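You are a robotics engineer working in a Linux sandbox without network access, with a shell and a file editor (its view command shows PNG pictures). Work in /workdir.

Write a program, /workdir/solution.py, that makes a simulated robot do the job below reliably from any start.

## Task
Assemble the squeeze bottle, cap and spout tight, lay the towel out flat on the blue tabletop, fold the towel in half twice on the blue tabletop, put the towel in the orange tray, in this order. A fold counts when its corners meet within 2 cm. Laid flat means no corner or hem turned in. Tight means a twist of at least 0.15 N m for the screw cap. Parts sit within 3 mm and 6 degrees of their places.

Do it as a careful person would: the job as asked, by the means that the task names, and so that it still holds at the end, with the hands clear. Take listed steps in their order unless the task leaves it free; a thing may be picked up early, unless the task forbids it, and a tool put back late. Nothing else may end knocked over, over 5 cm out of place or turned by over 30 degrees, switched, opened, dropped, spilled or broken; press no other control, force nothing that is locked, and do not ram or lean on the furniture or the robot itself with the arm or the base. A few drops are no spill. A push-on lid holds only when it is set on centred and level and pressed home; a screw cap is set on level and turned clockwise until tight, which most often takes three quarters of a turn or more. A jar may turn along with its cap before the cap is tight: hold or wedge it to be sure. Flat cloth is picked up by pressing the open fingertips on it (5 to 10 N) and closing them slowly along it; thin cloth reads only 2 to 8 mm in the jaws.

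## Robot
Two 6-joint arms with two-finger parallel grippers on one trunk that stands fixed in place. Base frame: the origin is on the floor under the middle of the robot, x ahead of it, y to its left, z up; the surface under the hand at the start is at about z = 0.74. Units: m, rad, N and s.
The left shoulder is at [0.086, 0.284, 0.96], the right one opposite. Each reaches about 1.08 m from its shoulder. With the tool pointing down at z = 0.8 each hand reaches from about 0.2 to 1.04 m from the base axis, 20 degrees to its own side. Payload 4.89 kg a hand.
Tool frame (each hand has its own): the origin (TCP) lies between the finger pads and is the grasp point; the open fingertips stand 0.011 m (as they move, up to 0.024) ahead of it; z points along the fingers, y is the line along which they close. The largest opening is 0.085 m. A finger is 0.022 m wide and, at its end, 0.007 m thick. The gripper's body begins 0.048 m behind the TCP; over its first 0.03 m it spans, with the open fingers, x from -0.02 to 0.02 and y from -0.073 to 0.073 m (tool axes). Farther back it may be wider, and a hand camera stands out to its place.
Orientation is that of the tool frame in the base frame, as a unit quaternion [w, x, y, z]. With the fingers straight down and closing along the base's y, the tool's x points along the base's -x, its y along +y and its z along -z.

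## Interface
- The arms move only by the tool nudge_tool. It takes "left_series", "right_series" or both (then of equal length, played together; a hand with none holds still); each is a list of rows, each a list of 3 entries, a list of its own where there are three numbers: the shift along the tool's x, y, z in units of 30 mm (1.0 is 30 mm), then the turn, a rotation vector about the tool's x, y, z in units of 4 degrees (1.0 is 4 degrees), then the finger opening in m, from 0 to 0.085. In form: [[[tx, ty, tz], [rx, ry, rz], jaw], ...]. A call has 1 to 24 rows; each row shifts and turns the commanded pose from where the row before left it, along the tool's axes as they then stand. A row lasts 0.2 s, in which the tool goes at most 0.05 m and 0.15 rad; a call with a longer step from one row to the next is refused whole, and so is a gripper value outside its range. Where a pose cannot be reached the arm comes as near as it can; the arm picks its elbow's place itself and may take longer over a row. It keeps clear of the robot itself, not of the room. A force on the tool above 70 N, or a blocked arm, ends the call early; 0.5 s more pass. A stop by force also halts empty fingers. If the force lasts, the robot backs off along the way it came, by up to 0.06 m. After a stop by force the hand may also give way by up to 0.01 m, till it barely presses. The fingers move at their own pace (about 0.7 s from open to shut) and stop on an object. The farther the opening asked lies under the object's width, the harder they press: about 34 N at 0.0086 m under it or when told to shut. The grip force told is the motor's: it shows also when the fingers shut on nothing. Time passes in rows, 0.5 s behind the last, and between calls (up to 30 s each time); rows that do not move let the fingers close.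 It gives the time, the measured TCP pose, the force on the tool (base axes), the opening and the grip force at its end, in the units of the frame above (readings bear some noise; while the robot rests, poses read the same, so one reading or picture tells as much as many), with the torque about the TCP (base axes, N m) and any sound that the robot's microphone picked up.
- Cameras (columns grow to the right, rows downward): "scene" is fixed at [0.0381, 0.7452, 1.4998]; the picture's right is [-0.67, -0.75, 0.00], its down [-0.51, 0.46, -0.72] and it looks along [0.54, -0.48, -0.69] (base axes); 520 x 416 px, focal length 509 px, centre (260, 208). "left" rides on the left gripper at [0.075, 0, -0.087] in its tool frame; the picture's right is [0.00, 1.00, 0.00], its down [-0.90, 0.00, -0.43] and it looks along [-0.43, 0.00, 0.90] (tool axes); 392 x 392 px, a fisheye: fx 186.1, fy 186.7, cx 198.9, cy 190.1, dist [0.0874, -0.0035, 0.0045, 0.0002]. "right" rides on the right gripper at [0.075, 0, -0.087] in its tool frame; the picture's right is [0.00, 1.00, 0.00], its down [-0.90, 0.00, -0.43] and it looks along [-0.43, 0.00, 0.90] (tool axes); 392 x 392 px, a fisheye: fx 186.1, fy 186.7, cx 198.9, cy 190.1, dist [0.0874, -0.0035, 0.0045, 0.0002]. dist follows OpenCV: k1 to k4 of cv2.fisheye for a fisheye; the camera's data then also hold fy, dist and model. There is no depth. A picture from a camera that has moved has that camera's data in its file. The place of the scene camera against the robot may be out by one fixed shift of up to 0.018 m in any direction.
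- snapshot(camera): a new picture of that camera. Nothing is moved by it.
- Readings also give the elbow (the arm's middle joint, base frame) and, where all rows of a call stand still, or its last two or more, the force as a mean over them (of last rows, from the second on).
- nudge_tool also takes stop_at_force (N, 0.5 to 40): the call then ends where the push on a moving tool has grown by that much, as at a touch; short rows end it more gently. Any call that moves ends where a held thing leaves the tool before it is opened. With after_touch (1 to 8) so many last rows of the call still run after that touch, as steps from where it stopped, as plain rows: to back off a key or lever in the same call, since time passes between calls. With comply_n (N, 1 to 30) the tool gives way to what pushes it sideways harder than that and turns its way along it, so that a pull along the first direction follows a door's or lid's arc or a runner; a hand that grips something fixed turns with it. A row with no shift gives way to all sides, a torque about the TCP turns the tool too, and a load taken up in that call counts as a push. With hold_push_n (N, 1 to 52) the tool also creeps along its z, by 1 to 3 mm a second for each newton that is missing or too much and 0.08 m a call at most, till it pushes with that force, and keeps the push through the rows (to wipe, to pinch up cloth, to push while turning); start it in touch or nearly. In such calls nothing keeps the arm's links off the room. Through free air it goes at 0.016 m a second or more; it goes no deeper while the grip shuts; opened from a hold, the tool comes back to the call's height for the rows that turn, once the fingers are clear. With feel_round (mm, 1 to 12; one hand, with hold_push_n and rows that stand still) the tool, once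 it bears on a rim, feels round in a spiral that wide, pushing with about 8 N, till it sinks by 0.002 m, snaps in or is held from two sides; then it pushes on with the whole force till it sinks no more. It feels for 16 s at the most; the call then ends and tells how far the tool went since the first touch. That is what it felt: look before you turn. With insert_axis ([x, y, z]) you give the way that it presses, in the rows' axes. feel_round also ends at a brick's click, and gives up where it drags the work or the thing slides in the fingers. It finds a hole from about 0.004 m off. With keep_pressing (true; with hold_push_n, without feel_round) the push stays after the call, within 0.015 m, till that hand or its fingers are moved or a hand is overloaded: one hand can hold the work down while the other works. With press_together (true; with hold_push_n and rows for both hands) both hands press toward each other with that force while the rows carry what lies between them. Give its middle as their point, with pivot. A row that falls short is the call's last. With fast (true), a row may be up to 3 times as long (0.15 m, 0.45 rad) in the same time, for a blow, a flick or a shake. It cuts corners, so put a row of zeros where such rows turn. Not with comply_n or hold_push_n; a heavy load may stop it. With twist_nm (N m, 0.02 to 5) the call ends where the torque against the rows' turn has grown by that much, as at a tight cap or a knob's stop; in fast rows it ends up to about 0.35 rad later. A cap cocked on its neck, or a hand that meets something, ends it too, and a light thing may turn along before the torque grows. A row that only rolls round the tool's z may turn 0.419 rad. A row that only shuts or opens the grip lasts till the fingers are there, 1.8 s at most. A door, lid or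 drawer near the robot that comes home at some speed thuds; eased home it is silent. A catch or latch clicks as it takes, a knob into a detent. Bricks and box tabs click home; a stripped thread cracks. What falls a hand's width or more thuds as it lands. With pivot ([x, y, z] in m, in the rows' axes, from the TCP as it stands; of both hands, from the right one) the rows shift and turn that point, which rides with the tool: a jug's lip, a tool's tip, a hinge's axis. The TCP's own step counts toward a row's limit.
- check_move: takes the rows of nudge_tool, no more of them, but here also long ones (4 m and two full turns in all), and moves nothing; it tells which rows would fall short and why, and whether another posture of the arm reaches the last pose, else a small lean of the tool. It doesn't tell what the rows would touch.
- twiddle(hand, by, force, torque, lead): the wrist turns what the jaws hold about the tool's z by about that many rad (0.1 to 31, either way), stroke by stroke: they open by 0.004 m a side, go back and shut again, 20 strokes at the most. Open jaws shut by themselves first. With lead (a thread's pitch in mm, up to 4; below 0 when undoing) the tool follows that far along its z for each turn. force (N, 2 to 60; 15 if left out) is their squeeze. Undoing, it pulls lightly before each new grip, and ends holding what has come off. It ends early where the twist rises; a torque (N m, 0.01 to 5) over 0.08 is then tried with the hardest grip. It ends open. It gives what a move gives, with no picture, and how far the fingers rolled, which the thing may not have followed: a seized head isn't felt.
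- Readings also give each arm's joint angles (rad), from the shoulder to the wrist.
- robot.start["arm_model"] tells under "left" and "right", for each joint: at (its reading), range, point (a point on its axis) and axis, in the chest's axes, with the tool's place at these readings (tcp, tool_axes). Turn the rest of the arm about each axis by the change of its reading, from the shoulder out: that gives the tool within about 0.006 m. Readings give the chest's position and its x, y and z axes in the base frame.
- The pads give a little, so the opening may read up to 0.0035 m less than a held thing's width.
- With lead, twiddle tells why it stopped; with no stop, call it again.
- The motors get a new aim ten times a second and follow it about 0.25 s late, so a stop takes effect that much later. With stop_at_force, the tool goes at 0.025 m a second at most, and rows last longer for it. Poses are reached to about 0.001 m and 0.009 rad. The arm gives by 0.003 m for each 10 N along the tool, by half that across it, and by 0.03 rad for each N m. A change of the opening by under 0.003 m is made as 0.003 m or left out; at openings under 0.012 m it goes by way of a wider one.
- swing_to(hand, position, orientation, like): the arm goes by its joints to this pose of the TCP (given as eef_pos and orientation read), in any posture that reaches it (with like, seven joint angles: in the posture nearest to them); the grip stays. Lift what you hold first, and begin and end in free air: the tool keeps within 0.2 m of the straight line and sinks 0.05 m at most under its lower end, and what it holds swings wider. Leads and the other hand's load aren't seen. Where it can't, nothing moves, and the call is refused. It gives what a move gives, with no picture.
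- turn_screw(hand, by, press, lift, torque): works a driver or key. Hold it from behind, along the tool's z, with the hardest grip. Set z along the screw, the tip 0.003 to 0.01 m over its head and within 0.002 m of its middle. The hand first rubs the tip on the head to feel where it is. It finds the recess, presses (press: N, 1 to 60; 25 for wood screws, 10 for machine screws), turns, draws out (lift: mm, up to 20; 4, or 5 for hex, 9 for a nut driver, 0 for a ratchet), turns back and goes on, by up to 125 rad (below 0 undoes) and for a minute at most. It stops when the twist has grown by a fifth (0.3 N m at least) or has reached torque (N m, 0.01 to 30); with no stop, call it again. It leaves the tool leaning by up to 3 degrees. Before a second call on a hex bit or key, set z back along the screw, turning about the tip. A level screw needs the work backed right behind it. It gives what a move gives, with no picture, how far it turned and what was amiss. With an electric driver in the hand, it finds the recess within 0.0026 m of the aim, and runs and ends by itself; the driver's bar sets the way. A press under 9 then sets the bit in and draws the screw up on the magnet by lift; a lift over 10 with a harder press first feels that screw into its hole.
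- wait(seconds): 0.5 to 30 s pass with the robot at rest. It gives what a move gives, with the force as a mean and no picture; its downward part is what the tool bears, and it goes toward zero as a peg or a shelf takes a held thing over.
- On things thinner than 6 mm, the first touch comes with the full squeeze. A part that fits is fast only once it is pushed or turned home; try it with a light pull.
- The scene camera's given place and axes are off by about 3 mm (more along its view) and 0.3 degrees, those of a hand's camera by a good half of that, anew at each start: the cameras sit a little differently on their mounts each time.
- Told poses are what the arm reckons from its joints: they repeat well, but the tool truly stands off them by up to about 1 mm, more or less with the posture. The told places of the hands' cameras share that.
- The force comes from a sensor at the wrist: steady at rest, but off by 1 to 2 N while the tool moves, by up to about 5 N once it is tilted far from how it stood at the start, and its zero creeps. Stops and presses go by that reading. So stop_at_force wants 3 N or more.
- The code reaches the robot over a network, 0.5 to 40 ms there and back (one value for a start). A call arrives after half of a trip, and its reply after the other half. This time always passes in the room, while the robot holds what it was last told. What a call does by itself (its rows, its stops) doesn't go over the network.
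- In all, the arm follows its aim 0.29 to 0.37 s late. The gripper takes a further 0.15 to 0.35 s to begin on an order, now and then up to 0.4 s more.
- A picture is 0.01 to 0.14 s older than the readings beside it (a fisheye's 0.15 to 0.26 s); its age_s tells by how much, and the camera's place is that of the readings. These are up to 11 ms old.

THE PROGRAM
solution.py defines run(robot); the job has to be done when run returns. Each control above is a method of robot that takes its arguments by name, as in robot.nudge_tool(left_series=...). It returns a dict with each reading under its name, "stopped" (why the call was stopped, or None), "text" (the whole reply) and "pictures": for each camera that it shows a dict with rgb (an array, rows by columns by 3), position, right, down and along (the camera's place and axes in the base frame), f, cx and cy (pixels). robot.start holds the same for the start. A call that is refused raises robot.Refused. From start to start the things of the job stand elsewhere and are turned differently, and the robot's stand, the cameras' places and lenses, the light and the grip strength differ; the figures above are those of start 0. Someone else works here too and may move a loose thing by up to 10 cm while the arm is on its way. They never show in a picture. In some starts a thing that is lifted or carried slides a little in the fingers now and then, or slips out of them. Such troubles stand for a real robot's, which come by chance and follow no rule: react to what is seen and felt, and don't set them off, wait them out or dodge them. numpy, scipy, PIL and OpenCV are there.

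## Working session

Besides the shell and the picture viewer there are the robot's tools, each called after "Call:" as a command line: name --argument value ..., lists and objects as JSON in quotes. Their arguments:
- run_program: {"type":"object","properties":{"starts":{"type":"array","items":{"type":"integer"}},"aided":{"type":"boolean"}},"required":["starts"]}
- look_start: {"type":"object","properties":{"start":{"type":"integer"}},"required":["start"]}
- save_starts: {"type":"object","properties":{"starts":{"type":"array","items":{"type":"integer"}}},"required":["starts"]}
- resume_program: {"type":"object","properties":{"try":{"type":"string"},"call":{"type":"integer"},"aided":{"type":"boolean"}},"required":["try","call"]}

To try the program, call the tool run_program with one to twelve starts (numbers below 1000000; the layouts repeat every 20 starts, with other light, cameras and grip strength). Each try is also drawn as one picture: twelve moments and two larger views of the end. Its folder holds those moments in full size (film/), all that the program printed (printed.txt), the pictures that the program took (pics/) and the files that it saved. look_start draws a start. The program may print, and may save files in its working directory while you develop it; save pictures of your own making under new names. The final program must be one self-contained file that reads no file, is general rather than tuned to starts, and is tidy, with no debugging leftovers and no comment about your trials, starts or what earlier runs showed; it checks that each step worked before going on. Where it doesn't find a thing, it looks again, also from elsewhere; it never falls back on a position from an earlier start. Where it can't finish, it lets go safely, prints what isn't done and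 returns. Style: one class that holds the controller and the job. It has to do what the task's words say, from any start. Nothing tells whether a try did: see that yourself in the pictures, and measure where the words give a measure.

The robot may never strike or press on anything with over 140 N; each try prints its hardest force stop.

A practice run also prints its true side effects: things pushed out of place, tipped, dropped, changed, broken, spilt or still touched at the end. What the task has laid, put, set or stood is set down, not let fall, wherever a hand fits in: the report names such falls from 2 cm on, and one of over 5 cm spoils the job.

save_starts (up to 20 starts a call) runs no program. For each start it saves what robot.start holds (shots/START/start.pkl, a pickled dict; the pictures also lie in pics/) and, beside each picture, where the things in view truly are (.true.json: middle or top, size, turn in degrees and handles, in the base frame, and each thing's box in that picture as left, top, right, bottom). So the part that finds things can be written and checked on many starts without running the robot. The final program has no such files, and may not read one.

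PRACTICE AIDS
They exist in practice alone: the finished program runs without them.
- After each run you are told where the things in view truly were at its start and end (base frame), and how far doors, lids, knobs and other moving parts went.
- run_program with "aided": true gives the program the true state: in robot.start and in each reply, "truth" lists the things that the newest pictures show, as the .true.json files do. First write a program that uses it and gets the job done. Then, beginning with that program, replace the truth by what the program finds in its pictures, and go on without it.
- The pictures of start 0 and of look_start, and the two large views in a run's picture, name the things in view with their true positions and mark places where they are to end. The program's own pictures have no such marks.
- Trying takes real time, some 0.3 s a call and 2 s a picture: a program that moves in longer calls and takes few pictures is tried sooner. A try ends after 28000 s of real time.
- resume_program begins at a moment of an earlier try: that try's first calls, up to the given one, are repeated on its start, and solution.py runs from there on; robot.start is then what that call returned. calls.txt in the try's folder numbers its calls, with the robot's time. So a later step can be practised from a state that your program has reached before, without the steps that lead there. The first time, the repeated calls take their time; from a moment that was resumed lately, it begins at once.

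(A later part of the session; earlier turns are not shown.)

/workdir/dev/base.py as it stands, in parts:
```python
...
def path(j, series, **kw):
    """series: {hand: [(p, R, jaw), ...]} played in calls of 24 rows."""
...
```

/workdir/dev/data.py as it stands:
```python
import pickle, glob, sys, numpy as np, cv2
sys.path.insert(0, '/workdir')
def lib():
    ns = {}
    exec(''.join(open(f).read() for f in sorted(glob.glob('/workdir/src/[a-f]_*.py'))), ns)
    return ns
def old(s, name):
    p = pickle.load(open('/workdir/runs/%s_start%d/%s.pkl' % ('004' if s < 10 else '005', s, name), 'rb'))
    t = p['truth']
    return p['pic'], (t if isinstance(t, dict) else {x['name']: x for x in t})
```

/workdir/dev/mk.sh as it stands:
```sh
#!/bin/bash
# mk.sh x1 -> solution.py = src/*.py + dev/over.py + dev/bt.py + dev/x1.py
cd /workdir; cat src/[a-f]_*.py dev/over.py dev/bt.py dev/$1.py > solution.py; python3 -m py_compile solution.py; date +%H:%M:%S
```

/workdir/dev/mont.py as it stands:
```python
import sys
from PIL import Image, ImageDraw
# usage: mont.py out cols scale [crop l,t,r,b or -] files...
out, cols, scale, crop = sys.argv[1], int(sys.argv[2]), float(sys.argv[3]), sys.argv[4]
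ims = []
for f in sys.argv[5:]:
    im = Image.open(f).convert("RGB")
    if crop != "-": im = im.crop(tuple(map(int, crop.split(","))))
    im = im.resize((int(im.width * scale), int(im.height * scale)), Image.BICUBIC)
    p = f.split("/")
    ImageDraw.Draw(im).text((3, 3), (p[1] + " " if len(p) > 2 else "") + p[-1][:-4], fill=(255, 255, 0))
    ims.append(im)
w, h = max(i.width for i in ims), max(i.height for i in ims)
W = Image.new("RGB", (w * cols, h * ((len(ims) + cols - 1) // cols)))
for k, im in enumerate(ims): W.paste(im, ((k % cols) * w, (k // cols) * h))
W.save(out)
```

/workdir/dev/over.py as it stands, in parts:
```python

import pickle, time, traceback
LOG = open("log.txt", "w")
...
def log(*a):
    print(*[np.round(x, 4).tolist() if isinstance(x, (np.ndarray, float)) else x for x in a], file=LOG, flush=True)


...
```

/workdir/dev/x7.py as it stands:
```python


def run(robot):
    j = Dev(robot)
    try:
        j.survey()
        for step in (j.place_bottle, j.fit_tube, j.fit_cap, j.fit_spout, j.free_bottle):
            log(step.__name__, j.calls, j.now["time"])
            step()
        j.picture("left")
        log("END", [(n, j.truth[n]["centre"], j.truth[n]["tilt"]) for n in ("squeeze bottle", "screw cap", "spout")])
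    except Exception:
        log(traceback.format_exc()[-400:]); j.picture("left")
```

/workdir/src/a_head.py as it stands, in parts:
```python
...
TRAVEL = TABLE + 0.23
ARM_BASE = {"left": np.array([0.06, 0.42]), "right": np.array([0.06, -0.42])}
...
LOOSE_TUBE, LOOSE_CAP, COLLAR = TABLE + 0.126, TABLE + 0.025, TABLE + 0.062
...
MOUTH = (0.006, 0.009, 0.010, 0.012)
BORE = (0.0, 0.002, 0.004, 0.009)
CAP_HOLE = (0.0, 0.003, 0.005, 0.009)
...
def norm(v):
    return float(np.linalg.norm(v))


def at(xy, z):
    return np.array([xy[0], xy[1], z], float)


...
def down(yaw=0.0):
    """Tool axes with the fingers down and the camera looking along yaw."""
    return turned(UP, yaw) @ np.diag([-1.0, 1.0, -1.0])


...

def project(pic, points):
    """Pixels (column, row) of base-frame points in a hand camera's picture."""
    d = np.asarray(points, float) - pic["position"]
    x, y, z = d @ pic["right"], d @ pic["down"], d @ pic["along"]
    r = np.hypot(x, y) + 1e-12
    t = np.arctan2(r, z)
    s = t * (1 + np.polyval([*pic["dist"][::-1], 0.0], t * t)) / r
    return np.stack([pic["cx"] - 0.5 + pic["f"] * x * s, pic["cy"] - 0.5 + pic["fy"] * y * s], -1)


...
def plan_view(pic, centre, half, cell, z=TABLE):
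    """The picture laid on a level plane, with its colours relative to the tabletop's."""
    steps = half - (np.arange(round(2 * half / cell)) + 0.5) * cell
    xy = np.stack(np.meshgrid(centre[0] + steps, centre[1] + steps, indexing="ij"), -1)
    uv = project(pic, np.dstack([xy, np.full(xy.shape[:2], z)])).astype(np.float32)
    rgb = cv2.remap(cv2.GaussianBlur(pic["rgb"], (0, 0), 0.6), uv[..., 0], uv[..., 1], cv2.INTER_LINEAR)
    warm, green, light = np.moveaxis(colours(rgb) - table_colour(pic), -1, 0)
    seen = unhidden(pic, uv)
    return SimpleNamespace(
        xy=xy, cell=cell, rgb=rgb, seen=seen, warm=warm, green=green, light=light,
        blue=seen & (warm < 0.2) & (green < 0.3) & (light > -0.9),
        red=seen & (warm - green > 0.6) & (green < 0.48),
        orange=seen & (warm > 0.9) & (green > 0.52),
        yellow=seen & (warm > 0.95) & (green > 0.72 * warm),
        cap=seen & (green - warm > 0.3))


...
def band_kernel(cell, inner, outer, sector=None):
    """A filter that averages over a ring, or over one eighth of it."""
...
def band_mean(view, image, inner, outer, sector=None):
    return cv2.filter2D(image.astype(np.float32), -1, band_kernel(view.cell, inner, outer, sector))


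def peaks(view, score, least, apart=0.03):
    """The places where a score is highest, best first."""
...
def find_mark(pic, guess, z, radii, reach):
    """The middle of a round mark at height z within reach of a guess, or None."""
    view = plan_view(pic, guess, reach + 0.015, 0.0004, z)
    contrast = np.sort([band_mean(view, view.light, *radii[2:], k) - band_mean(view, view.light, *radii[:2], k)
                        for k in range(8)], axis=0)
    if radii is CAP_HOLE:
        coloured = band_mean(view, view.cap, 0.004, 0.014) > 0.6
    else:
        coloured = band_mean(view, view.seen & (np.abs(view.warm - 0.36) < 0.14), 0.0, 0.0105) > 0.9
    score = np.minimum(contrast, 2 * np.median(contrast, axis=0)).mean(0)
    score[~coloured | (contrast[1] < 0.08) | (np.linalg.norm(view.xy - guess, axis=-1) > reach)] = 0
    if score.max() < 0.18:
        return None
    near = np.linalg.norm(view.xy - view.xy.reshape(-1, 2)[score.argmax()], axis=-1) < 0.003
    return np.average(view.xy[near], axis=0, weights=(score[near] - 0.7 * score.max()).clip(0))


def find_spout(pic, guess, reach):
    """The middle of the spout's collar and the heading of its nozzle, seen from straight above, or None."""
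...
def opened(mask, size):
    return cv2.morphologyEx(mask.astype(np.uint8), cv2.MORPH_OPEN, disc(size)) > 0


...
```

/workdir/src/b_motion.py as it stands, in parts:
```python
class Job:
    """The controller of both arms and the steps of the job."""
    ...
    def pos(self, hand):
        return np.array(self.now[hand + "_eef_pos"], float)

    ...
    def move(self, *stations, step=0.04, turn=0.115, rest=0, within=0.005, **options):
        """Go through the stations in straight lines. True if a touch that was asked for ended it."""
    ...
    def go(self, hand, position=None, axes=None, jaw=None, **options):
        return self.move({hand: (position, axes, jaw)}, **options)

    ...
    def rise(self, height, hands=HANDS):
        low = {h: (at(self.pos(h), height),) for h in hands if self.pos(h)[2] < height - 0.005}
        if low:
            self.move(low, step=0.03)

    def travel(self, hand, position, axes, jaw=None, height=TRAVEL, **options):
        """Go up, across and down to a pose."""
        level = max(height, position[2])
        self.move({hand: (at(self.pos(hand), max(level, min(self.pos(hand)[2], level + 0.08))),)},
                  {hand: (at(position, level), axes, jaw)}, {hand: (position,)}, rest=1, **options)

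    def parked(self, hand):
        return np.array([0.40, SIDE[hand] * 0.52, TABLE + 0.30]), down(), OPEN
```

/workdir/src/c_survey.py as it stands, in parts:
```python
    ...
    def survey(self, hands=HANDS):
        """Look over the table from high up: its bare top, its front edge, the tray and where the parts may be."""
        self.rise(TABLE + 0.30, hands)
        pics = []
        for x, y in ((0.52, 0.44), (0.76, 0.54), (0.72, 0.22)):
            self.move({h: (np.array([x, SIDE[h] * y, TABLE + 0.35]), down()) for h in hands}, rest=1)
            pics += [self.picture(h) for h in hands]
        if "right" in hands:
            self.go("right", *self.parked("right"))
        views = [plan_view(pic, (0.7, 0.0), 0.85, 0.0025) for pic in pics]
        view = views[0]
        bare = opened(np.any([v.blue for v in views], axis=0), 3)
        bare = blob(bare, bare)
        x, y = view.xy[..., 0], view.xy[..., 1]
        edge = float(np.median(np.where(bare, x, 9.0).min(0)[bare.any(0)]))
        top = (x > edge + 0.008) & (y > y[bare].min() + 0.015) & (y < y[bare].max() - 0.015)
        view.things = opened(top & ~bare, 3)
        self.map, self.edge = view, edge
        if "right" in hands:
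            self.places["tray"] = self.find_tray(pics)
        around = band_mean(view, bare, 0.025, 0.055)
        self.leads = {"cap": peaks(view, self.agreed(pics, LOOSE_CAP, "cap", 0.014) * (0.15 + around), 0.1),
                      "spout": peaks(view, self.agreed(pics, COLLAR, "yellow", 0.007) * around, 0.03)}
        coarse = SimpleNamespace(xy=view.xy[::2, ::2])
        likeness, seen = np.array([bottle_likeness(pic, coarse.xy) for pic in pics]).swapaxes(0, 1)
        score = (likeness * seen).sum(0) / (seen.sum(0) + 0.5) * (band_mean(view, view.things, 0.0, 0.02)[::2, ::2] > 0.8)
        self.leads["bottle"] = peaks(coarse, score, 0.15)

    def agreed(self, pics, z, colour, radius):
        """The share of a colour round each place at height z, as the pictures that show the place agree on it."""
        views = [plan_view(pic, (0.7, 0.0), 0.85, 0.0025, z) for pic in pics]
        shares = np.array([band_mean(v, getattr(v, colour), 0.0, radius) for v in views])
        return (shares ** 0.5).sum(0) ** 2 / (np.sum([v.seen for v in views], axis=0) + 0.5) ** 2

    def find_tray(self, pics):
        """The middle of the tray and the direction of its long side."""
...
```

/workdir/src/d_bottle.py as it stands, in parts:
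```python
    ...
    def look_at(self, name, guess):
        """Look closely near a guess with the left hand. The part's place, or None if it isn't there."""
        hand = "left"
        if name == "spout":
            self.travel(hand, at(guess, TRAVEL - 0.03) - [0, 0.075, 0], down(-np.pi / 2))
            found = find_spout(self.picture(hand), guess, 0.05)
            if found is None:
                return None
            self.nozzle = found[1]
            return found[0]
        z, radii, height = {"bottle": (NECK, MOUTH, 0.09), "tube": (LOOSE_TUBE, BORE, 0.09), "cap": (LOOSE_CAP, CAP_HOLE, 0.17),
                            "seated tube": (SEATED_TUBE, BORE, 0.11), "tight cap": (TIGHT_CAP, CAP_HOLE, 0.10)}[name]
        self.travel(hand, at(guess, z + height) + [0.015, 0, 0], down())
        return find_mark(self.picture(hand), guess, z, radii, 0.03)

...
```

Call:
run_program --starts '[0,3,8,14,17,19]' --aided true

```text
start 0: the program ran to its end; ended at 57 s after 35 calls; force stops 0; side effects: none; picture: runs/017_start0/film.png
truly, at the start (base frame, m): squeeze bottle middle [0.739, 0.541, 0.804], turned -37.0 degrees; dip tube middle [0.734, 0.434, 0.806], turned -59.0 degrees; screw cap middle [0.469, 0.439, 0.752], turned -122.0 degrees; spout middle [0.759, 0.385, 0.806], turned -59.0 degrees; towel middle [0.65, 0.091, 0.76], its own corners [[0.599, 0.023, 0.741], [0.655, -0.021, 0.743], [0.639, 0.209, 0.741], [0.576, 0.231, 0.741]], 28% lying open; blue tabletop top [0.72, 0.05, 0.74], turned 90.0 degrees; tray top [0.61, -0.315, 0.744], turned -90.0 degrees; dip tube holder middle [0.747, 0.413, 0.765], turned -59.0 degrees
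truly, at the end (base frame, m): squeeze bottle middle [0.421, 0.546, 0.804], turned -38.0 degrees; dip tube middle [0.734, 0.434, 0.806], turned -59.0 degrees; screw cap middle [0.469, 0.439, 0.752], turned -122.0 degrees; spout middle [0.759, 0.385, 0.806], turned -59.0 degrees; towel middle [0.65, 0.091, 0.76], its own corners [[0.599, 0.023, 0.741], [0.655, -0.021, 0.743], [0.639, 0.209, 0.741], [0.576, 0.231, 0.741]], 28% lying open; blue tabletop top [0.72, 0.05, 0.74], turned 90.0 degrees; squeeze bottle leaflet middle [0.947, 0.279, 0.873], turned -86.0 degrees; washed small beaker middle [0.99, -0.05, 0.776], turned -110.0 degrees; washed small beaker middle [0.978, -0.12, 0.776], turned -99.0 degrees; washed medium beaker middle [0.99, -0.21, 0.787], turned -88.0 degrees; orange tray middle [0.61, -0.315, 0.757], turned -90.0 degrees; dip tube holder middle [0.747, 0.413, 0.765], turned -59.0 degrees; washed medium beaker middle [0.978, -0.3, 0.787], turned -77.0 degrees
solution.py:413: RuntimeWarning: invalid value encountered in sqrt
  return (shares ** 0.5).sum(0) ** 2 / (np.sum([v.seen for v in views], axis=0) + 0.5) ** 2

start 3: the program ran to its end; ended at 51 s after 35 calls; force stops 0; side effects: none; picture: runs/017_start3/film.png
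truly, at the start (base frame, m): squeeze bottle middle [0.677, 0.298, 0.804], turned -96.0 degrees; dip tube middle [0.717, 0.455, 0.806], turned -117.0 degrees; screw cap middle [0.815, 0.508, 0.752], turned 92.0 degrees; spout middle [0.688, 0.408, 0.806], turned -117.0 degrees; towel middle [0.629, 0.038, 0.758], its own corners [[0.582, -0.04, 0.741], [0.655, -0.084, 0.741], [0.624, 0.163, 0.741], [0.553, 0.177, 0.741]], 27% lying open; blue tabletop top [0.72, 0.05, 0.74], turned 90.0 degrees; tray top [0.61, -0.315, 0.744], turned -90.0 degrees; dip tube holder middle [0.706, 0.433, 0.765], turned -117.0 degrees; orange tray middle [0.61, -0.315, 0.757], turned -90.0 degrees
truly, at the end (base frame, m): squeeze bottle middle [0.42, 0.362, 0.804], turned -96.0 degrees; dip tube middle [0.717, 0.455, 0.806], turned -117.0 degrees; screw cap middle [0.815, 0.508, 0.752], turned 92.0 degrees; spout middle [0.688, 0.408, 0.806], turned -117.0 degrees; towel middle [0.629, 0.038, 0.758], its own corners [[0.582, -0.04, 0.741], [0.655, -0.084, 0.741], [0.624, 0.163, 0.741], [0.553, 0.177, 0.741]], 27% lying open; blue tabletop top [0.72, 0.05, 0.74], turned 90.0 degrees; tray top [0.61, -0.315, 0.744], turned -90.0 degrees; washed small beaker middle [0.99, -0.05, 0.776], turned -110.0 degrees; squeeze bottle leaflet middle [0.895, 0.217, 0.873], turned -91.0 degrees; washed small beaker middle [0.978, -0.12, 0.776], turned -99.0 degrees; washed medium beaker middle [0.99, -0.21, 0.787], turned -88.0 degrees; washed medium beaker middle [0.978, -0.3, 0.787], turned -77.0 degrees; orange tray middle [0.61, -0.315, 0.757], turned -90.0 degrees
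solution.py:413: RuntimeWarning: invalid value encountered in sqrt
  return (shares ** 0.5).sum(0) ** 2 / (np.sum([v.seen for v in views], axis=0) + 0.5) ** 2

start 8: the program ran to its end; ended at 53 s after 34 calls; force stops 0; side effects: none; picture: runs/017_start8/film.png
truly, at the start (base frame, m): squeeze bottle middle [0.769, 0.507, 0.804], turned -169.0 degrees; dip tube middle [0.853, 0.354, 0.806], turned -82.0 degrees; screw cap middle [0.878, 0.471, 0.752], turned 98.0 degrees; spout middle [0.856, 0.299, 0.806], turned -82.0 degrees; towel middle [0.715, 0.13, 0.758], its own corners [[0.654, 0.076, 0.741], [0.708, 0.01, 0.742], [0.744, 0.239, 0.741], [0.645, 0.209, 0.741]], 27% lying open; blue tabletop top [0.77, 0.05, 0.74], turned 90.0 degrees; tray top [0.66, -0.315, 0.744], turned -90.0 degrees; orange tray middle [0.66, -0.315, 0.757], turned -90.0 degrees
truly, at the end (base frame, m): squeeze bottle middle [0.47, 0.358, 0.804], turned -169.0 degrees; dip tube middle [0.853, 0.354, 0.806], turned -82.0 degrees; screw cap middle [0.878, 0.471, 0.752], turned 98.0 degrees; spout middle [0.856, 0.299, 0.806], turned -82.0 degrees; towel middle [0.715, 0.13, 0.758], its own corners [[0.654, 0.076, 0.741], [0.708, 0.01, 0.742], [0.744, 0.239, 0.741], [0.645, 0.209, 0.741]], 27% lying open; blue tabletop top [0.77, 0.05, 0.74], turned 90.0 degrees; squeeze bottle leaflet middle [1.008, 0.218, 0.873], turned -91.0 degrees; washed small beaker middle [1.04, -0.05, 0.776], turned -110.0 degrees; washed small beaker middle [1.028, -0.12, 0.776], turned -99.0 degrees; dip tube holder middle [0.856, 0.33, 0.765], turned -82.0 degrees; washed medium beaker middle [1.04, -0.21, 0.787], turned -88.0 degrees; washed medium beaker middle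 [1.028, -0.3, 0.787], turned -77.0 degrees; orange tray middle [0.66, -0.315, 0.757], turned -90.0 degrees
solution.py:413: RuntimeWarning: invalid value encountered in sqrt
  return (shares ** 0.5).sum(0) ** 2 / (np.sum([v.seen for v in views], axis=0) + 0.5) ** 2

start 14: the program ran to its end; ended at 112 s after 76 calls; force stops 0; side effects: none; picture: runs/017_start14/film.png
truly, at the start (base frame, m): squeeze bottle middle [0.553, 0.513, 0.804], turned -150.0 degrees; dip tube middle [0.71, 0.377, 0.806], turned -89.0 degrees; screw cap middle [0.5, 0.299, 0.752], turned 158.0 degrees; spout middle [0.707, 0.323, 0.806], turned -89.0 degrees; towel middle [0.548, 0.145, 0.758], its own corners [[0.51, 0.069, 0.741], [0.589, 0.033, 0.741], [0.523, 0.255, 0.741], [0.436, 0.195, 0.741]], 29% lying open; blue tabletop top [0.67, 0.1, 0.74], turned 90.0 degrees; tray top [0.56, -0.265, 0.744], turned -90.0 degrees; orange tray middle [0.56, -0.265, 0.757], turned -90.0 degrees
truly, at the end (base frame, m): squeeze bottle middle [0.372, 0.409, 0.804], turned -151.0 degrees; dip tube middle [0.71, 0.377, 0.806], turned -89.0 degrees; screw cap middle [0.5, 0.299, 0.752], turned 158.0 degrees; spout middle [0.707, 0.323, 0.806], turned -89.0 degrees; towel middle [0.548, 0.145, 0.758], its own corners [[0.51, 0.069, 0.741], [0.589, 0.033, 0.741], [0.523, 0.255, 0.741], [0.436, 0.195, 0.741]], 29% lying open; blue tabletop top [0.67, 0.1, 0.74], turned 90.0 degrees; tray top [0.56, -0.265, 0.744], turned -90.0 degrees; squeeze bottle leaflet middle [0.901, 0.303, 0.873], turned -86.0 degrees; dip tube holder middle [0.711, 0.353, 0.765], turned -89.0 degrees; orange tray middle [0.56, -0.265, 0.757], turned -90.0 degrees; washed small beaker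 middle [0.94, 0.0, 0.776], turned -110.0 degrees
solution.py:413: RuntimeWarning: invalid value encountered in sqrt
  return (shares ** 0.5).sum(0) ** 2 / (np.sum([v.seen for v in views], axis=0) + 0.5) ** 2

start 17: the program ran to its end; ended at 59 s after 37 calls; force stops 0; side effects: none; picture: runs/017_start17/film.png
truly, at the start (base frame, m): squeeze bottle middle [0.404, 0.158, 0.804], turned -83.0 degrees; dip tube middle [0.75, 0.197, 0.806], turned -86.0 degrees; screw cap middle [0.536, 0.298, 0.752], turned -101.0 degrees; spout middle [0.749, 0.142, 0.806], turned -86.0 degrees; towel middle [0.577, -0.051, 0.756], its own corners [[0.504, -0.088, 0.741], [0.537, -0.158, 0.746], [0.626, 0.059, 0.741], [0.597, 0.099, 0.741]], 26% lying open; blue tabletop top [0.67, -0.1, 0.74], turned 90.0 degrees; tray top [0.56, -0.465, 0.744], turned -90.0 degrees; orange tray middle [0.56, -0.465, 0.757], turned -90.0 degrees; dip tube holder middle [0.751, 0.173, 0.765], turned -86.0 degrees; lens tissues carton middle [0.79, 0.49, 0.757], turned -93.0 degrees; washed small beaker middle [0.928, -0.27, 0.776], turned -99.0 degrees
truly, at the end (base frame, m): squeeze bottle middle [0.373, 0.234, 0.804], turned -83.0 degrees; dip tube middle [0.75, 0.197, 0.806], turned -86.0 degrees; screw cap middle [0.536, 0.298, 0.752], turned -101.0 degrees; spout middle [0.749, 0.142, 0.806], turned -86.0 degrees; towel middle [0.577, -0.051, 0.756], its own corners [[0.504, -0.088, 0.741], [0.537, -0.158, 0.746], [0.626, 0.059, 0.741], [0.597, 0.099, 0.741]], 26% lying open; blue tabletop top [0.67, -0.1, 0.74], turned 90.0 degrees; tray top [0.56, -0.465, 0.744], turned -90.0 degrees; squeeze bottle leaflet middle [0.907, 0.15, 0.873], turned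 -91.0 degrees; washed small beaker middle [0.94, -0.2, 0.776], turned -110.0 degrees; dip tube holder middle [0.751, 0.173, 0.765], turned -86.0 degrees; washed small beaker middle [0.928, -0.27, 0.776], turned -99.0 degrees; orange tray middle [0.56, -0.465, 0.757], turned -90.0 degrees; washed medium beaker middle [0.94, -0.36, 0.787], turned -88.0 degrees
solution.py:413: RuntimeWarning: invalid value encountered in sqrt
  return (shares ** 0.5).sum(0) ** 2 / (np.sum([v.seen for v in views], axis=0) + 0.5) ** 2

start 19: the program ran to its end; ended at 52 s after 36 calls; force stops 0; side effects: none; picture: runs/017_start19/film.png
truly, at the start (base frame, m): squeeze bottle middle [0.539, 0.102, 0.804], turned -130.0 degrees; dip tube middle [0.756, 0.256, 0.806], turned -60.0 degrees; screw cap middle [0.916, 0.267, 0.752], turned -115.0 degrees; spout middle [0.78, 0.207, 0.806], turned -60.0 degrees; towel middle [0.704, -0.059, 0.757], its own corners [[0.633, -0.116, 0.741], [0.701, -0.177, 0.741], [0.71, 0.067, 0.741], [0.67, 0.088, 0.741]], 26% lying open; blue tabletop top [0.82, -0.1, 0.74], turned 90.0 degrees; tray top [0.71, -0.465, 0.744], turned -90.0 degrees; dip tube holder middle [0.768, 0.235, 0.765], turned -60.0 degrees; orange tray middle [0.71, -0.465, 0.757], turned -90.0 degrees; lens tissues carton middle [0.94, 0.49, 0.757], turned -93.0 degrees
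truly, at the end (base frame, m): squeeze bottle middle [0.515, 0.208, 0.804], turned -130.0 degrees; dip tube middle [0.756, 0.256, 0.806], turned -60.0 degrees; screw cap middle [0.916, 0.267, 0.752], turned -115.0 degrees; spout middle [0.78, 0.207, 0.806], turned -60.0 degrees; towel middle [0.704, -0.059, 0.757], its own corners [[0.633, -0.116, 0.741], [0.701, -0.177, 0.741], [0.71, 0.067, 0.741], [0.67, 0.088, 0.741]], 26% lying open; blue tabletop top [0.82, -0.1, 0.74], turned 90.0 degrees; tray top [0.71, -0.465, 0.744], turned -90.0 degrees; squeeze bottle leaflet middle [1.058, 0.091, 0.873], turned -92.0 degrees; dip tube holder middle [0.768, 0.235, 0.765], turned -60.0 degrees; washed small beaker middle [1.09, -0.2, 0.776], turned -110.0 degrees; washed small beaker middle [1.078, -0.27, 0.776], turned -99.0 degrees; orange tray middle [0.71, -0.465, 0.757], turned -90.0 degrees
solution.py:413: RuntimeWarning: invalid value encountered in sqrt
  return (shares ** 0.5).sum(0) ** 2 / (np.sum([v.seen for v in views], axis=0) + 0.5) ** 2
```

```bash
cd /workdir; for s in 0 3 8 14 17 19; do echo == $s; cut -c1-260 runs/017_start$s/log.txt; done
```

```text
== 0
 survey 10 edge 0.3612 tray [0.61, -0.3162] {'cap': [], 'spout': [[0.756, 0.391], [0.894, 0.131]], 'bottle': [[0.739, 0.539], [0.734, 0.434], [1.004, 0.614]]}
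place_bottle 10 11.3
 locate 12 bottle err [-0.3, -0.3] 
      24 squeeze bottle [0.421, 0.546, 0.804] tilt 0
 locate 24 bottle err [0.2, 0.8] 
 mount [-0.2575, 0.7811, 0.3199]
fit_tube 30 49.6
^^^^^^^^^^^^^^^^^^^^^^^^^^^^^^^^^^^^^^^^^^^^^^^^^^^^^^^^^^^^^^^^^^^^^^^^^^^^^^^^^
              {hand: (at(position, level), axes, jaw)}, {hand: (position,)}, rest=1, **options)
              ^^^^^^^^^^^^^^^^^^^^^^^^^^^^^^^^^^^^^^^^^^^^^^^^^^^^^^^^^^^^^^^^^^^^^^^^^^^^^^^^^
  File "solution.py", line 337, in move
    raise RuntimeError("a pose is out of reach")
RuntimeError: a pose is out of reach

== 3
 survey 10 edge 0.3612 tray [0.6088, -0.3113] {'cap': [], 'spout': [[0.694, 0.414], [0.826, 0.069]], 'bottle': [[0.679, 0.304], [0.824, 0.654], [0.819, 0.604]]}
place_bottle 10 10.9
 locate 12 bottle err [0.1, 0.3] 
      22 squeeze bottle [0.42, 0.362, 0.804] tilt 0
 locate 22 bottle err [0.3, 0.4] 
 mount [-1.8762, 0.4537, 1.8653]
fit_tube 28 43.2
urvey
    super().survey(*a, **k)
    ~~~~~~~~~~~~~~^^^^^^^^^
  File "solution.py", line 383, in survey
    self.rise(TABLE + 0.30, hands)
    ~~~~~~~~~^^^^^^^^^^^^^^^^^^^^^
  File "solution.py", line 368, in rise
    self.move(low, step=0.03)
    ~~~~~~~~~^^^^^^^^^^^^^^^^
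  File "solution.py", line 337, in move
    raise RuntimeError("a pose is out of reach")
RuntimeError: a pose is out of reach

== 8
 survey 11 edge 0.4087 tray [0.6562, -0.315] {'cap': [], 'spout': [[0.939, 0.076], [0.849, 0.306]], 'bottle': [[0.769, 0.509], [1.054, 0.609], [1.009, -0.531]]}
place_bottle 11 12.4
 locate 13 bottle err [-2.4, -0.5] 
      25 squeeze bottle [0.47, 0.358, 0.804] tilt 0
 locate 25 bottle err [-2.1, 0.3] 
 mount [-0.36, 1.0013, -5.9207]
fit_tube 31 48.2
^^^^^^^^^^^^^^^^^^^^^^^^^^^^^^^^^^^^^^^^^^^^^^^^^^^^^^^^^^^^^^^^^^^^^^^^^^^^^^^^^
              {hand: (at(position, level), axes, jaw)}, {hand: (position,)}, rest=1, **options)
              ^^^^^^^^^^^^^^^^^^^^^^^^^^^^^^^^^^^^^^^^^^^^^^^^^^^^^^^^^^^^^^^^^^^^^^^^^^^^^^^^^
  File "solution.py", line 337, in move
    raise RuntimeError("a pose is out of reach")
RuntimeError: a pose is out of reach

== 14
 survey 10 edge 0.3112 tray [0.56, -0.2625] {'cap': [], 'spout': [[0.844, 0.154], [0.706, 0.331]], 'bottle': [[0.559, 0.514], [0.709, 0.374], [0.909, 0.494]]}
place_bottle 10 11.0
 locate 12 bottle err [0.0, 1.2] 
      24 squeeze bottle [0.372, 0.409, 0.804] tilt 0
 locate 24 bottle err [-0.5, 1.6] 
 mount [0.1794, -0.9705, -2.0222]
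fit_tube 30 46.5
 survey 45 edge 0.3112 tray [0.5612, -0.2638] {'cap': [], 'spout': [[0.844, 0.151], [0.709, 0.326]], 'bottle': [[0.384, 0.414], [0.709, 0.384], [0.894, -0.476]]}
 survey 60 edge 0.3112 tray [0.56, -0.2612] {'cap': [], 'spout': [[0.846, 0.149], [0.709, 0.326]], 'bottle': [[0.379, 0.414], [0.709, 0.384], [0.769, 0.659]]}
 survey 75 edge 0.3112 tray [0.56, -0.2638] {'cap': [], 'spout': [[0.844, 0.151], [0.709, 0.326]], 'bottle': [[0.384, 0.414], [0.709, 0.374], [0.894, -0.476]]}
= self.locate("tube")
  File "solution.py", line 791, in locate
    p = super().locate(name, *a, **k)
  File "solution.py", line 485, in locate
    spout = self.locate("spout", hands)
  File "solution.py", line 791, in locate
    p = super().locate(name, *a, **k)
  File "solution.py", line 495, in locate
    raise RuntimeError(f"the {name} is not in sight")
RuntimeError: the spout is not in sight

== 17
 survey 10 edge 0.3112 tray [0.5612, -0.4588] {'cap': [], 'spout': [[0.841, 0.006], [0.749, 0.151]], 'bottle': [[0.404, 0.169], [0.769, 0.459], [0.399, 0.139]]}
place_bottle 10 10.2
 locate 14 bottle err [-2.2, -1.0] 
      28 squeeze bottle [0.373, 0.234, 0.804] tilt 0
 locate 28 bottle err [-2.1, -0.7] 
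 mount [-1.6568, 2.1741, 0.148]
fit_tube 34 54.5
^^^^^^^^^^^^^^^^^^^^^^^^^^^^^^^^^^^^^^^^^^^^^^^^^^^^^^^^^^^^^^^^^^^^^^^^^^^^^^^^^
              {hand: (at(position, level), axes, jaw)}, {hand: (position,)}, rest=1, **options)
              ^^^^^^^^^^^^^^^^^^^^^^^^^^^^^^^^^^^^^^^^^^^^^^^^^^^^^^^^^^^^^^^^^^^^^^^^^^^^^^^^^
  File "solution.py", line 337, in move
    raise RuntimeError("a pose is out of reach")
RuntimeError: a pose is out of reach

== 19
 survey 11 edge 0.4562 tray [0.7062, -0.465] {'cap': [], 'spout': [[0.989, -0.066], [0.776, 0.214]], 'bottle': [[0.539, 0.109], [0.759, 0.249], [0.969, 0.529]]}
place_bottle 11 13.0
 locate 15 bottle err [0.6, 0.5] 
      27 squeeze bottle [0.515, 0.208, 0.804] tilt 0
 locate 27 bottle err [0.8, -0.2] 
 mount [1.2211, 0.4716, 1.4236]
fit_tube 33 47.6
^^^^^^^^^^^^^^^^^^^^^^^^^^^^^^^^^^^^^^^^^^^^^^^^^^^^^^^^^^^^^^^^^^^^^^^^^^^^^^^^^
              {hand: (at(position, level), axes, jaw)}, {hand: (position,)}, rest=1, **options)
              ^^^^^^^^^^^^^^^^^^^^^^^^^^^^^^^^^^^^^^^^^^^^^^^^^^^^^^^^^^^^^^^^^^^^^^^^^^^^^^^^^
  File "solution.py", line 337, in move
    raise RuntimeError("a pose is out of reach")
RuntimeError: a pose is out of reach
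```

```bash
cd /workdir; python3 - <<'EOF'
s=open('src/c_survey.py').read()
s=s.replace('''            self.go("right", *self.parked("right"))
        views =''','''            self.go("right", *self.parked("right"))
            self.places["tray"] = self.find_tray(pics)
        self.read_table(pics)

    def read_table(self, pics):
        views =''')
s=s.replace('''        if "right" in hands:
            self.places["tray"] = self.find_tray(pics)
        around = band_mean(view, bare, 0.025, 0.055)
        self.leads = {"cap": peaks(view, self.agreed(pics, LOOSE_CAP, "cap", 0.014) * (0.15 + around), 0.1),
                      "spout": peaks(view, self.agreed(pics, COLLAR, "yellow", 0.007) * around, 0.03)}
''','''        small = top & (band_mean(view, opened(view.things, 0.11 / view.cell), 0.0, 0.03) < 0.75)
        around = small * band_mean(view, bare, 0.025, 0.055)
        uncapped = self.agreed(pics, COLLAR, "cap", 0.02) < 0.01
        self.leads = {"cap": peaks(view, self.agreed(pics, LOOSE_CAP, "cap", 0.014) * around ** 0.5, 0.15),
                      "spout": peaks(view, self.agreed(pics, COLLAR, "yellow", 0.007) * around * uncapped, 0.03)}
''')
s=s.replace('''        score = (likeness * seen).sum(0) / (seen.sum(0) + 0.5) * (band_mean(view, view.things, 0.0, 0.02)[::2, ::2] > 0.8)
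''','''        covered = small & (band_mean(view, view.things, 0.0, 0.02) > 0.8)
        score = (likeness * seen).sum(0) / (seen.sum(0) + 0.5) * covered[::2, ::2]
''')
open('src/c_survey.py','w').write(s)
s=open('src/a_head.py').read()
s=s.replace('''    return cv2.filter2D(image.astype(np.float32), -1, band_kernel(view.cell, inner, outer, sector))''','''    return cv2.filter2D(image.astype(np.float32), -1, band_kernel(view.cell, inner, outer, sector))''')
open('src/a_head.py','w').write(s)
s=open('src/c_survey.py').read()
s=s.replace("(shares ** 0.5)","(shares.clip(0) ** 0.5)").replace("around ** 0.5","around.clip(0) ** 0.5")
open('src/c_survey.py','w').write(s)
EOF
cat > dev/tsurvey.py <<'EOF'
import sys; sys.path.insert(0,'/workdir/dev')
from data import *
L=lib(); globals().update(L)
scores=[]
op=L['peaks']
def pk(view,score,least,apart=0.03):
    f=op(view,score,least,apart); scores.append([round(float(score[np.linalg.norm(view.xy-p,axis=-1)<1e-6][0]),2) for p in f]); return f
L['peaks']=pk
for d in sys.argv[1:]:
    P=[pickle.load(open(f,'rb')) for f in sorted(glob.glob(d+'/p0*.pkl'))[:6]]
    T=P[-1]['truth']; j=Job.__new__(Job); j.places={}; scores.clear()
    j.read_table([p['pic'] for p in P])
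    out=[]
    for (k,n),sc in zip((('cap','screw cap'),('spout','spout'),('bottle','squeeze bottle')),scores):
        out.append('%s %s'%(k,[(int(norm(p-T[n]['centre'][:2])*1000),s) for p,s in zip(j.leads[k],sc)]))
    print(d[5:],*out)
    cv2.imwrite(d+'/things.png',j.map.things.astype(np.uint8)*255)
EOF
time python3 dev/tsurvey.py runs/017_start*;  python3 dev/mont.py tmp/m.png 3 0.8 30,130,650,500 runs/017_start*/things.png
```

```text
017_start0 cap [(2, 0.47)] spout [(6, 0.3)] bottle [(2, 0.78), (107, 0.52), (141, 0.48)]
017_start14 cap [(7, 0.49)] spout [(8, 0.1)] bottle [(5, 0.86), (208, 0.53), (1046, 0.52)]
017_start17 cap [(5, 0.75)] spout [(9, 0.08)] bottle [(10, 0.67), (472, 0.51), (19, 0.5)]
017_start19 cap [(12, 0.92), (17, 0.29)] spout [(7, 0.07)] bottle [(6, 0.86), (264, 0.56), (605, 0.49)]
017_start3 cap [(1, 0.73)] spout [(8, 0.22)] bottle [(6, 0.8), (384, 0.48), (337, 0.48)]
017_start8 cap [(9, 0.66)] spout [(10, 0.05)] bottle [(1, 0.86), (1063, 0.43), (1115, 0.43)]
real	0m13.841s
user	0m12.303s
sys	0m1.998s
```

View /workdir/tmp/m.png

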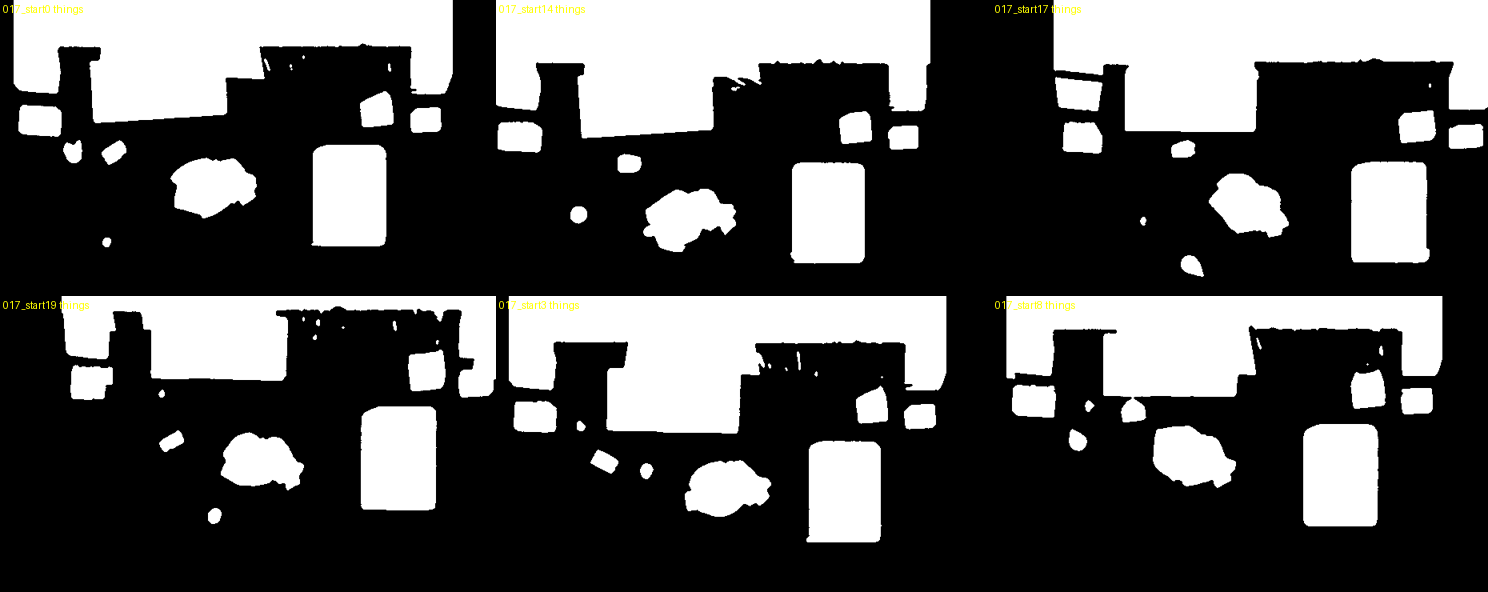

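```bash
cd /workdir; python3 - <<'EOF'
import sys; sys.path.insert(0,'/workdir/dev')
from data import *
globals().update(lib())
ims=[]
for f in sorted(glob.glob('runs/017_start14/p03[0-6].pkl'))+sorted(glob.glob('runs/017_start3/p03[0-6].pkl')):
    p=pickle.load(open(f,'rb')); T=p['truth']; c=np.array(T['spout']['centre'][:2]); y=np.radians(T['spout']['yaw']); c=c-.0085*np.array([np.cos(y),np.sin(y)])
    v=plan_view(p['pic'],c,.06,.0004,COLLAR)
    print(f,p['pic']['position'].round(3),c.round(3),band_mean(v, v.yellow, 0.0, 0.0065).max(),find_spout(p['pic'],c,.05))
    ims.append(np.vstack([v.rgb[...,::-1],np.dstack([v.yellow,v.cap,v.seen&False]).astype(np.uint8)*255]))
pic,T=old(8,'dip_tube'); pic['open']=True; c=np.array(T['dip tube']['centre'][:2]); v=plan_view(pic,c,.06,.0004,.866); print(pic['position'],c)
ims.append(np.vstack([v.rgb[...,::-1],np.dstack([v.seen]*3).astype(np.uint8)*255]))
cv2.imwrite('tmp/m.png',np.hstack(ims))
EOF
```

```text
runs/017_start14/p030.pkl [0.372 0.485 1.045] [0.707 0.331] 0.76357055 (array([0.69756688, 0.33608894]), -0.45367850252866193)
runs/017_start14/p032.pkl [0.844 0.155 1.032] [0.707 0.331] 0.0 None
runs/017_start14/p034.pkl [0.704 0.332 1.028] [0.707 0.331] 0.66948134 None
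runs/017_start3/p030.pkl [0.695 0.411 1.025] [0.692 0.416] 0.5392039 None
runs/017_start3/p032.pkl [0.827 0.067 1.025] [0.692 0.416] 0.0 None
runs/017_start3/p035.pkl [0.825 0.068 1.093] [0.692 0.416] 0.0 None
[0.7784 0.3553 0.9923] [0.853 0.354]
```

View /workdir/tmp/m.png

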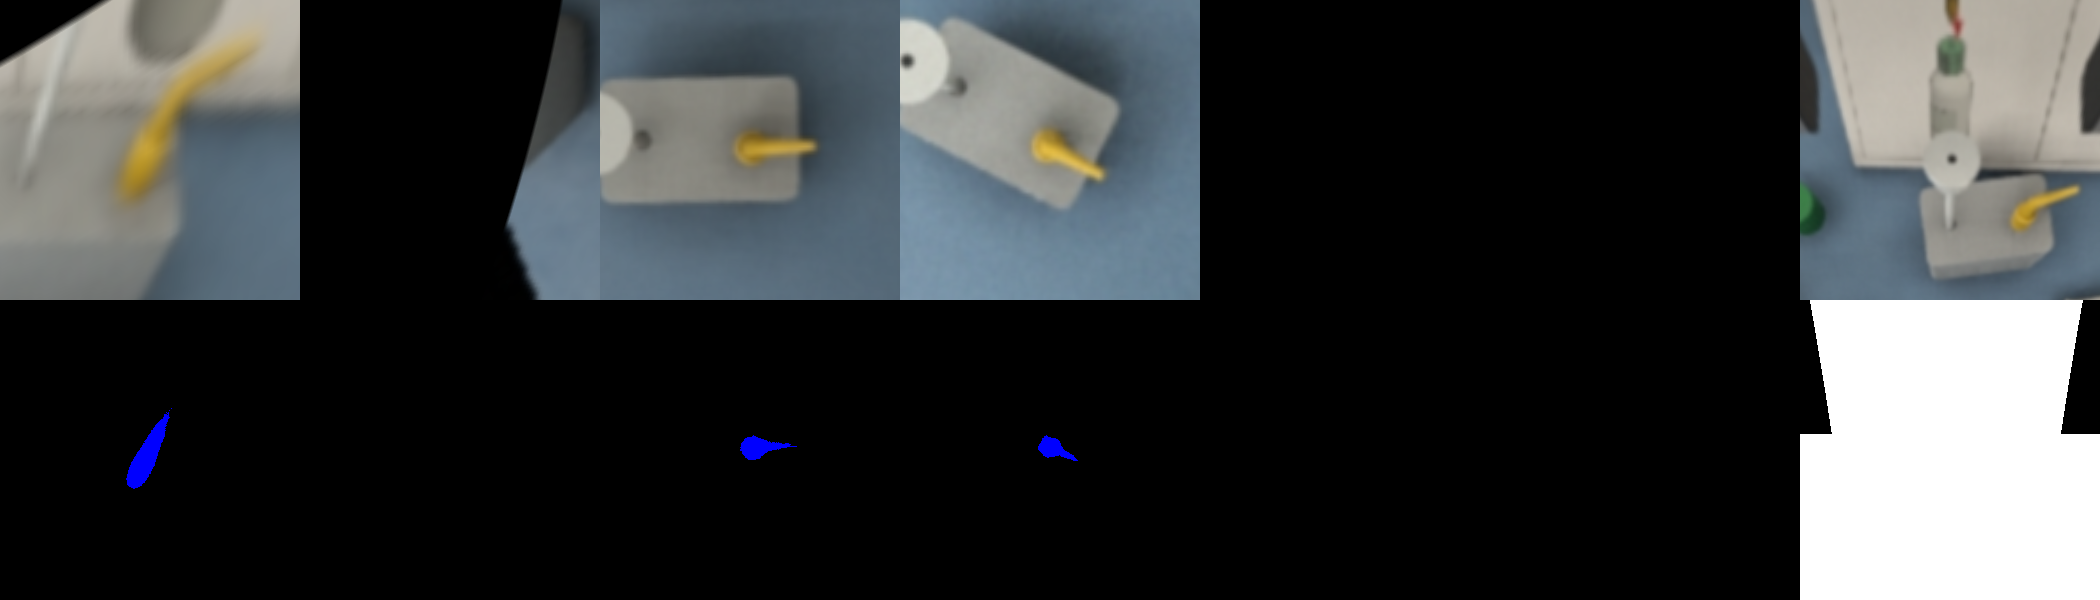

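```bash
cd /workdir; python3 - <<'EOF'
s=open('src/a_head.py').read()
s=s.replace("yellow=seen & (warm > 0.95) & (green > 0.72 * warm)","yellow=seen & (warm > 0.65) & (green > 0.62 * warm)")
s=s.replace('''    score = np.minimum(contrast, 2 * np.median(contrast, axis=0)).mean(0)
    score[~coloured | (contrast[1] < 0.08) | (np.linalg.norm(view.xy - guess, axis=-1) > reach)] = 0
    if score.max() < 0.18:
        return None
    near = np.linalg.norm(view.xy - view.xy.reshape(-1, 2)[score.argmax()], axis=-1) < 0.003
    return np.average(view.xy[near], axis=0, weights=(score[near] - 0.7 * score.max()).clip(0))
''','''    even = contrast[:3].mean(0) * (coloured & (np.linalg.norm(view.xy - guess, axis=-1) < reach))
    if even.max() < 0.12:
        return None
    near = np.linalg.norm(view.xy - view.xy.reshape(-1, 2)[even.argmax()], axis=-1) < 0.003
    score = contrast.mean(0)[near]
    return np.average(view.xy[near], axis=0, weights=(score - 0.7 * score.max()).clip(0))
''')
open('src/a_head.py','w').write(s)
import sys; sys.path.insert(0,'/workdir/dev')
from data import *
globals().update(lib())
for name,key,z,radii in (('dip_tube','dip tube',.866,BORE),('squeeze_bottle','squeeze bottle',.868,MOUTH),('screw_cap','screw cap',.765,CAP_HOLE)):
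  out=[]
  for s in range(20):
    pic,T=old(s,name); pic['open']=True; c=np.array(T[key]['centre'][:2]); view=plan_view(pic,c,.06,.0004,z)
    contrast = np.sort([band_mean(view, view.light, *radii[2:], k) - band_mean(view, view.light, *radii[:2], k) for k in range(8)], axis=0)
    col = band_mean(view, view.cap, 0.004, 0.014) > 0.6 if radii is CAP_HOLE else band_mean(view, view.seen & (np.abs(view.warm - 0.36) < 0.14), 0.0, 0.0105) > 0.9
    r=np.linalg.norm(view.xy-c,axis=-1); e=contrast[:3].mean(0)*col
    out.append('%.2f/%.2f'%(e[r<.005].max(),e[(r>.008)&(r<.045)].max()))
  print(name,*out)
EOF
```

```text
dip_tube 0.76/0.13 0.65/0.19 0.51/0.15 0.61/0.21 0.57/0.14 0.42/0.14 0.65/0.18 0.74/0.14 0.50/0.65 0.73/0.29 0.47/0.18 0.53/0.13 0.58/0.19 0.72/0.20 0.61/0.16 0.52/0.30 0.65/0.19 0.50/0.21 0.65/0.26 0.46/0.15
squeeze_bottle 0.51/0.04 0.50/0.06 0.46/0.05 0.46/0.04 0.52/0.08 0.47/0.05 0.54/0.05 0.53/0.05 0.50/0.05 0.51/0.04 0.49/0.07 0.53/0.04 0.50/0.04 0.61/0.04 0.53/0.03 0.54/0.06 0.59/0.04 0.52/0.04 0.49/0.05 0.52/0.05
screw_cap 1.01/0.01 1.07/-0.00 0.78/-0.00 0.86/0.01 0.92/0.00 0.74/-0.00 1.06/-0.00 1.15/-0.00 0.88/-0.00 1.13/0.01 0.84/0.03 0.79/-0.00 0.90/0.02 1.07/-0.00 0.87/-0.00 0.84/-0.00 0.94/-0.00 0.79/-0.00 1.02/-0.00 0.60/0.02
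```

```bash
cd /workdir; python3 - <<'EOF'
import sys; sys.path.insert(0,'/workdir/dev')
from data import *
globals().update(lib())
for name,key,z,radii in (('dip_tube','dip tube',.866,BORE),('squeeze_bottle','squeeze bottle',.868,MOUTH)):
  out=[]
  for s in range(20):
    pic,T=old(s,name); pic['open']=True; c=np.array(T[key]['centre'][:2]); view=plan_view(pic,c,.06,.0004,z)
    o=np.array([band_mean(view, view.light, *radii[2:], k) for k in range(8)])
    contrast = np.sort(o-np.array([band_mean(view, view.light, *radii[:2], k) for k in range(8)]), axis=0)
    col = band_mean(view, view.seen & (np.abs(view.warm - 0.36) < 0.14), 0.0, 0.0105) > 0.9
    r=np.linalg.norm(view.xy-c,axis=-1); e=(contrast[:3].mean(0)-2*o.std(0))*col
    out.append('%.2f/%.2f'%(e[r<.005].max(),e[(r>.008)&(r<.045)].max()))
  print(name,*out)
EOF
```

```text
dip_tube 0.71/0.06 0.62/0.03 0.48/0.11 0.59/0.15 0.53/0.07 0.39/0.09 0.60/0.11 0.70/0.03 0.44/0.26 0.70/0.21 0.44/0.04 0.47/0.06 0.54/0.11 0.67/0.13 0.57/0.07 0.48/0.13 0.62/0.11 0.45/0.15 0.59/0.14 0.44/0.07
squeeze_bottle 0.42/-0.00 0.41/-0.00 0.29/-0.00 0.41/-0.00 0.43/-0.00 0.28/-0.00 0.43/-0.00 0.43/-0.00 0.34/-0.00 0.41/-0.00 0.31/-0.00 0.40/-0.00 0.36/-0.00 0.54/-0.00 0.41/-0.00 0.38/-0.00 0.48/-0.00 0.41/-0.00 0.39/-0.00 0.36/-0.00
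```

```bash
cd /workdir; python3 - <<'EOF'
s=open('src/a_head.py').read()
s=s.replace('''    contrast = np.sort([band_mean(view, view.light, *radii[2:], k) - band_mean(view, view.light, *radii[:2], k)
                        for k in range(8)], axis=0)
''','''    inner, outer = (np.array([band_mean(view, view.light, *band, k) for k in range(8)]) for band in (radii[:2], radii[2:]))
    contrast = np.sort(outer - inner, axis=0)
''')
s=s.replace('''    even = contrast[:3].mean(0) * (coloured & (np.linalg.norm(view.xy - guess, axis=-1) < reach))
    if even.max() < 0.12:''','''    even = (contrast[:3].mean(0) - 2 * outer.std(0)) * (coloured & (np.linalg.norm(view.xy - guess, axis=-1) < reach))
    if even.max() < 0.19:''')
s=s.replace('''def project(pic, points):''','''def within_reach(hand, position):
    """The position, drawn in toward the arm's base as far as a hand that points down needs it."""
    offset = position[:2] - ARM_BASE[hand]
    limit = np.sqrt(0.835 - (position[2] - 0.71) ** 2)
    return at(ARM_BASE[hand] + offset * min(1.0, limit / norm(offset)), position[2])


def project(pic, points):''')
open('src/a_head.py','w').write(s)
s=open('src/b_motion.py').read()
s=s.replace("low = {h: (at(self.pos(h), height),) for h","low = {h: (within_reach(h, at(self.pos(h), height)),) for h")
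s=s.replace('''        self.move({hand: (at(self.pos(hand), max(level, min(self.pos(hand)[2], level + 0.08))),)},
                  {hand: (at(position, level), axes, jaw)}, {hand: (position,)}, rest=1, **options)''',
'''        self.move({hand: (within_reach(hand, at(self.pos(hand), max(level, self.pos(hand)[2]))),)},
                  {hand: (within_reach(hand, at(position, level)), axes, jaw)}, {hand: (position,)}, rest=1, **options)''')
open('src/b_motion.py','w').write(s)
s=open('src/d_bottle.py').read()
s=s.replace("self.travel(hand, at(guess, TRAVEL - 0.03) - [0, 0.075, 0], down(-np.pi / 2))","self.travel(hand, within_reach(hand, at(guess, TRAVEL - 0.04) - [0, 0.075, 0]), down(-np.pi / 2))")
s=s.replace("self.travel(hand, at(guess, z + height) + [0.015, 0, 0], down())","self.travel(hand, within_reach(hand, at(guess, z + height) + [0.015, 0, 0]), down())")
open('src/d_bottle.py','w').write(s)
s=open('src/c_survey.py').read()
s=s.replace('''        small = top & (band_mean(view, opened(view.things, 0.11 / view.cell), 0.0, 0.03) < 0.75)
''','''        small = top & (band_mean(view, opened(view.things, 0.11 / view.cell), 0.0, 0.03) < 0.75)
        small &= np.linalg.norm(view.xy - ARM_BASE["left"], axis=-1) < 0.92
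''')
s=s.replace('''        score = (likeness * seen).sum(0) / (seen.sum(0) + 0.5) * covered[::2, ::2]
        self.leads["bottle"] = peaks(coarse, score, 0.15)''','''        alone = covered * band_mean(view, bare, 0.04, 0.06).clip(0) ** 0.5
        self.leads["bottle"] = peaks(coarse, (likeness * seen).sum(0) / (seen.sum(0) + 0.5) * alone[::2, ::2], 0.25)''')
open('src/c_survey.py','w').write(s)
s=open('dev/x7.py').read()
s=s.replace("log(traceback.format_exc()[-400:])","log('EXC', traceback.format_exc().split(chr(10))[-2], [f.name + ':%d' % f.lineno for f in traceback.extract_tb(sys.exc_info()[2])])")
open('dev/x7.py','w').write(s)
s=open('dev/over.py').read()
s=s.replace("import pickle, time, traceback","import pickle, sys, time, traceback")
open('dev/over.py','w').write(s)
EOF
python3 dev/tsurvey.py runs/017_start*; dev/mk.sh x7
```

```text
017_start0 cap [(2, 0.47)] spout [(8, 0.55)] bottle [(2, 0.76), (107, 0.48), (141, 0.38)]
017_start14 cap [(7, 0.49)] spout [(3, 0.5)] bottle [(5, 0.86), (208, 0.5), (254, 0.38)]
017_start17 cap [(5, 0.75)] spout [(9, 0.42)] bottle [(13, 0.66), (472, 0.4), (346, 0.4)]
017_start19 cap [(12, 0.92), (17, 0.29)] spout [(7, 0.4)] bottle [(6, 0.86), (264, 0.53), (605, 0.36)]
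017_start3 cap [(1, 0.73)] spout [(8, 0.53)] bottle [(6, 0.8), (158, 0.44), (128, 0.42)]
017_start8 cap [(9, 0.66)] spout [(5, 0.51)] bottle [(1, 0.85), (184, 0.36), (131, 0.34)]
05:50:58
```

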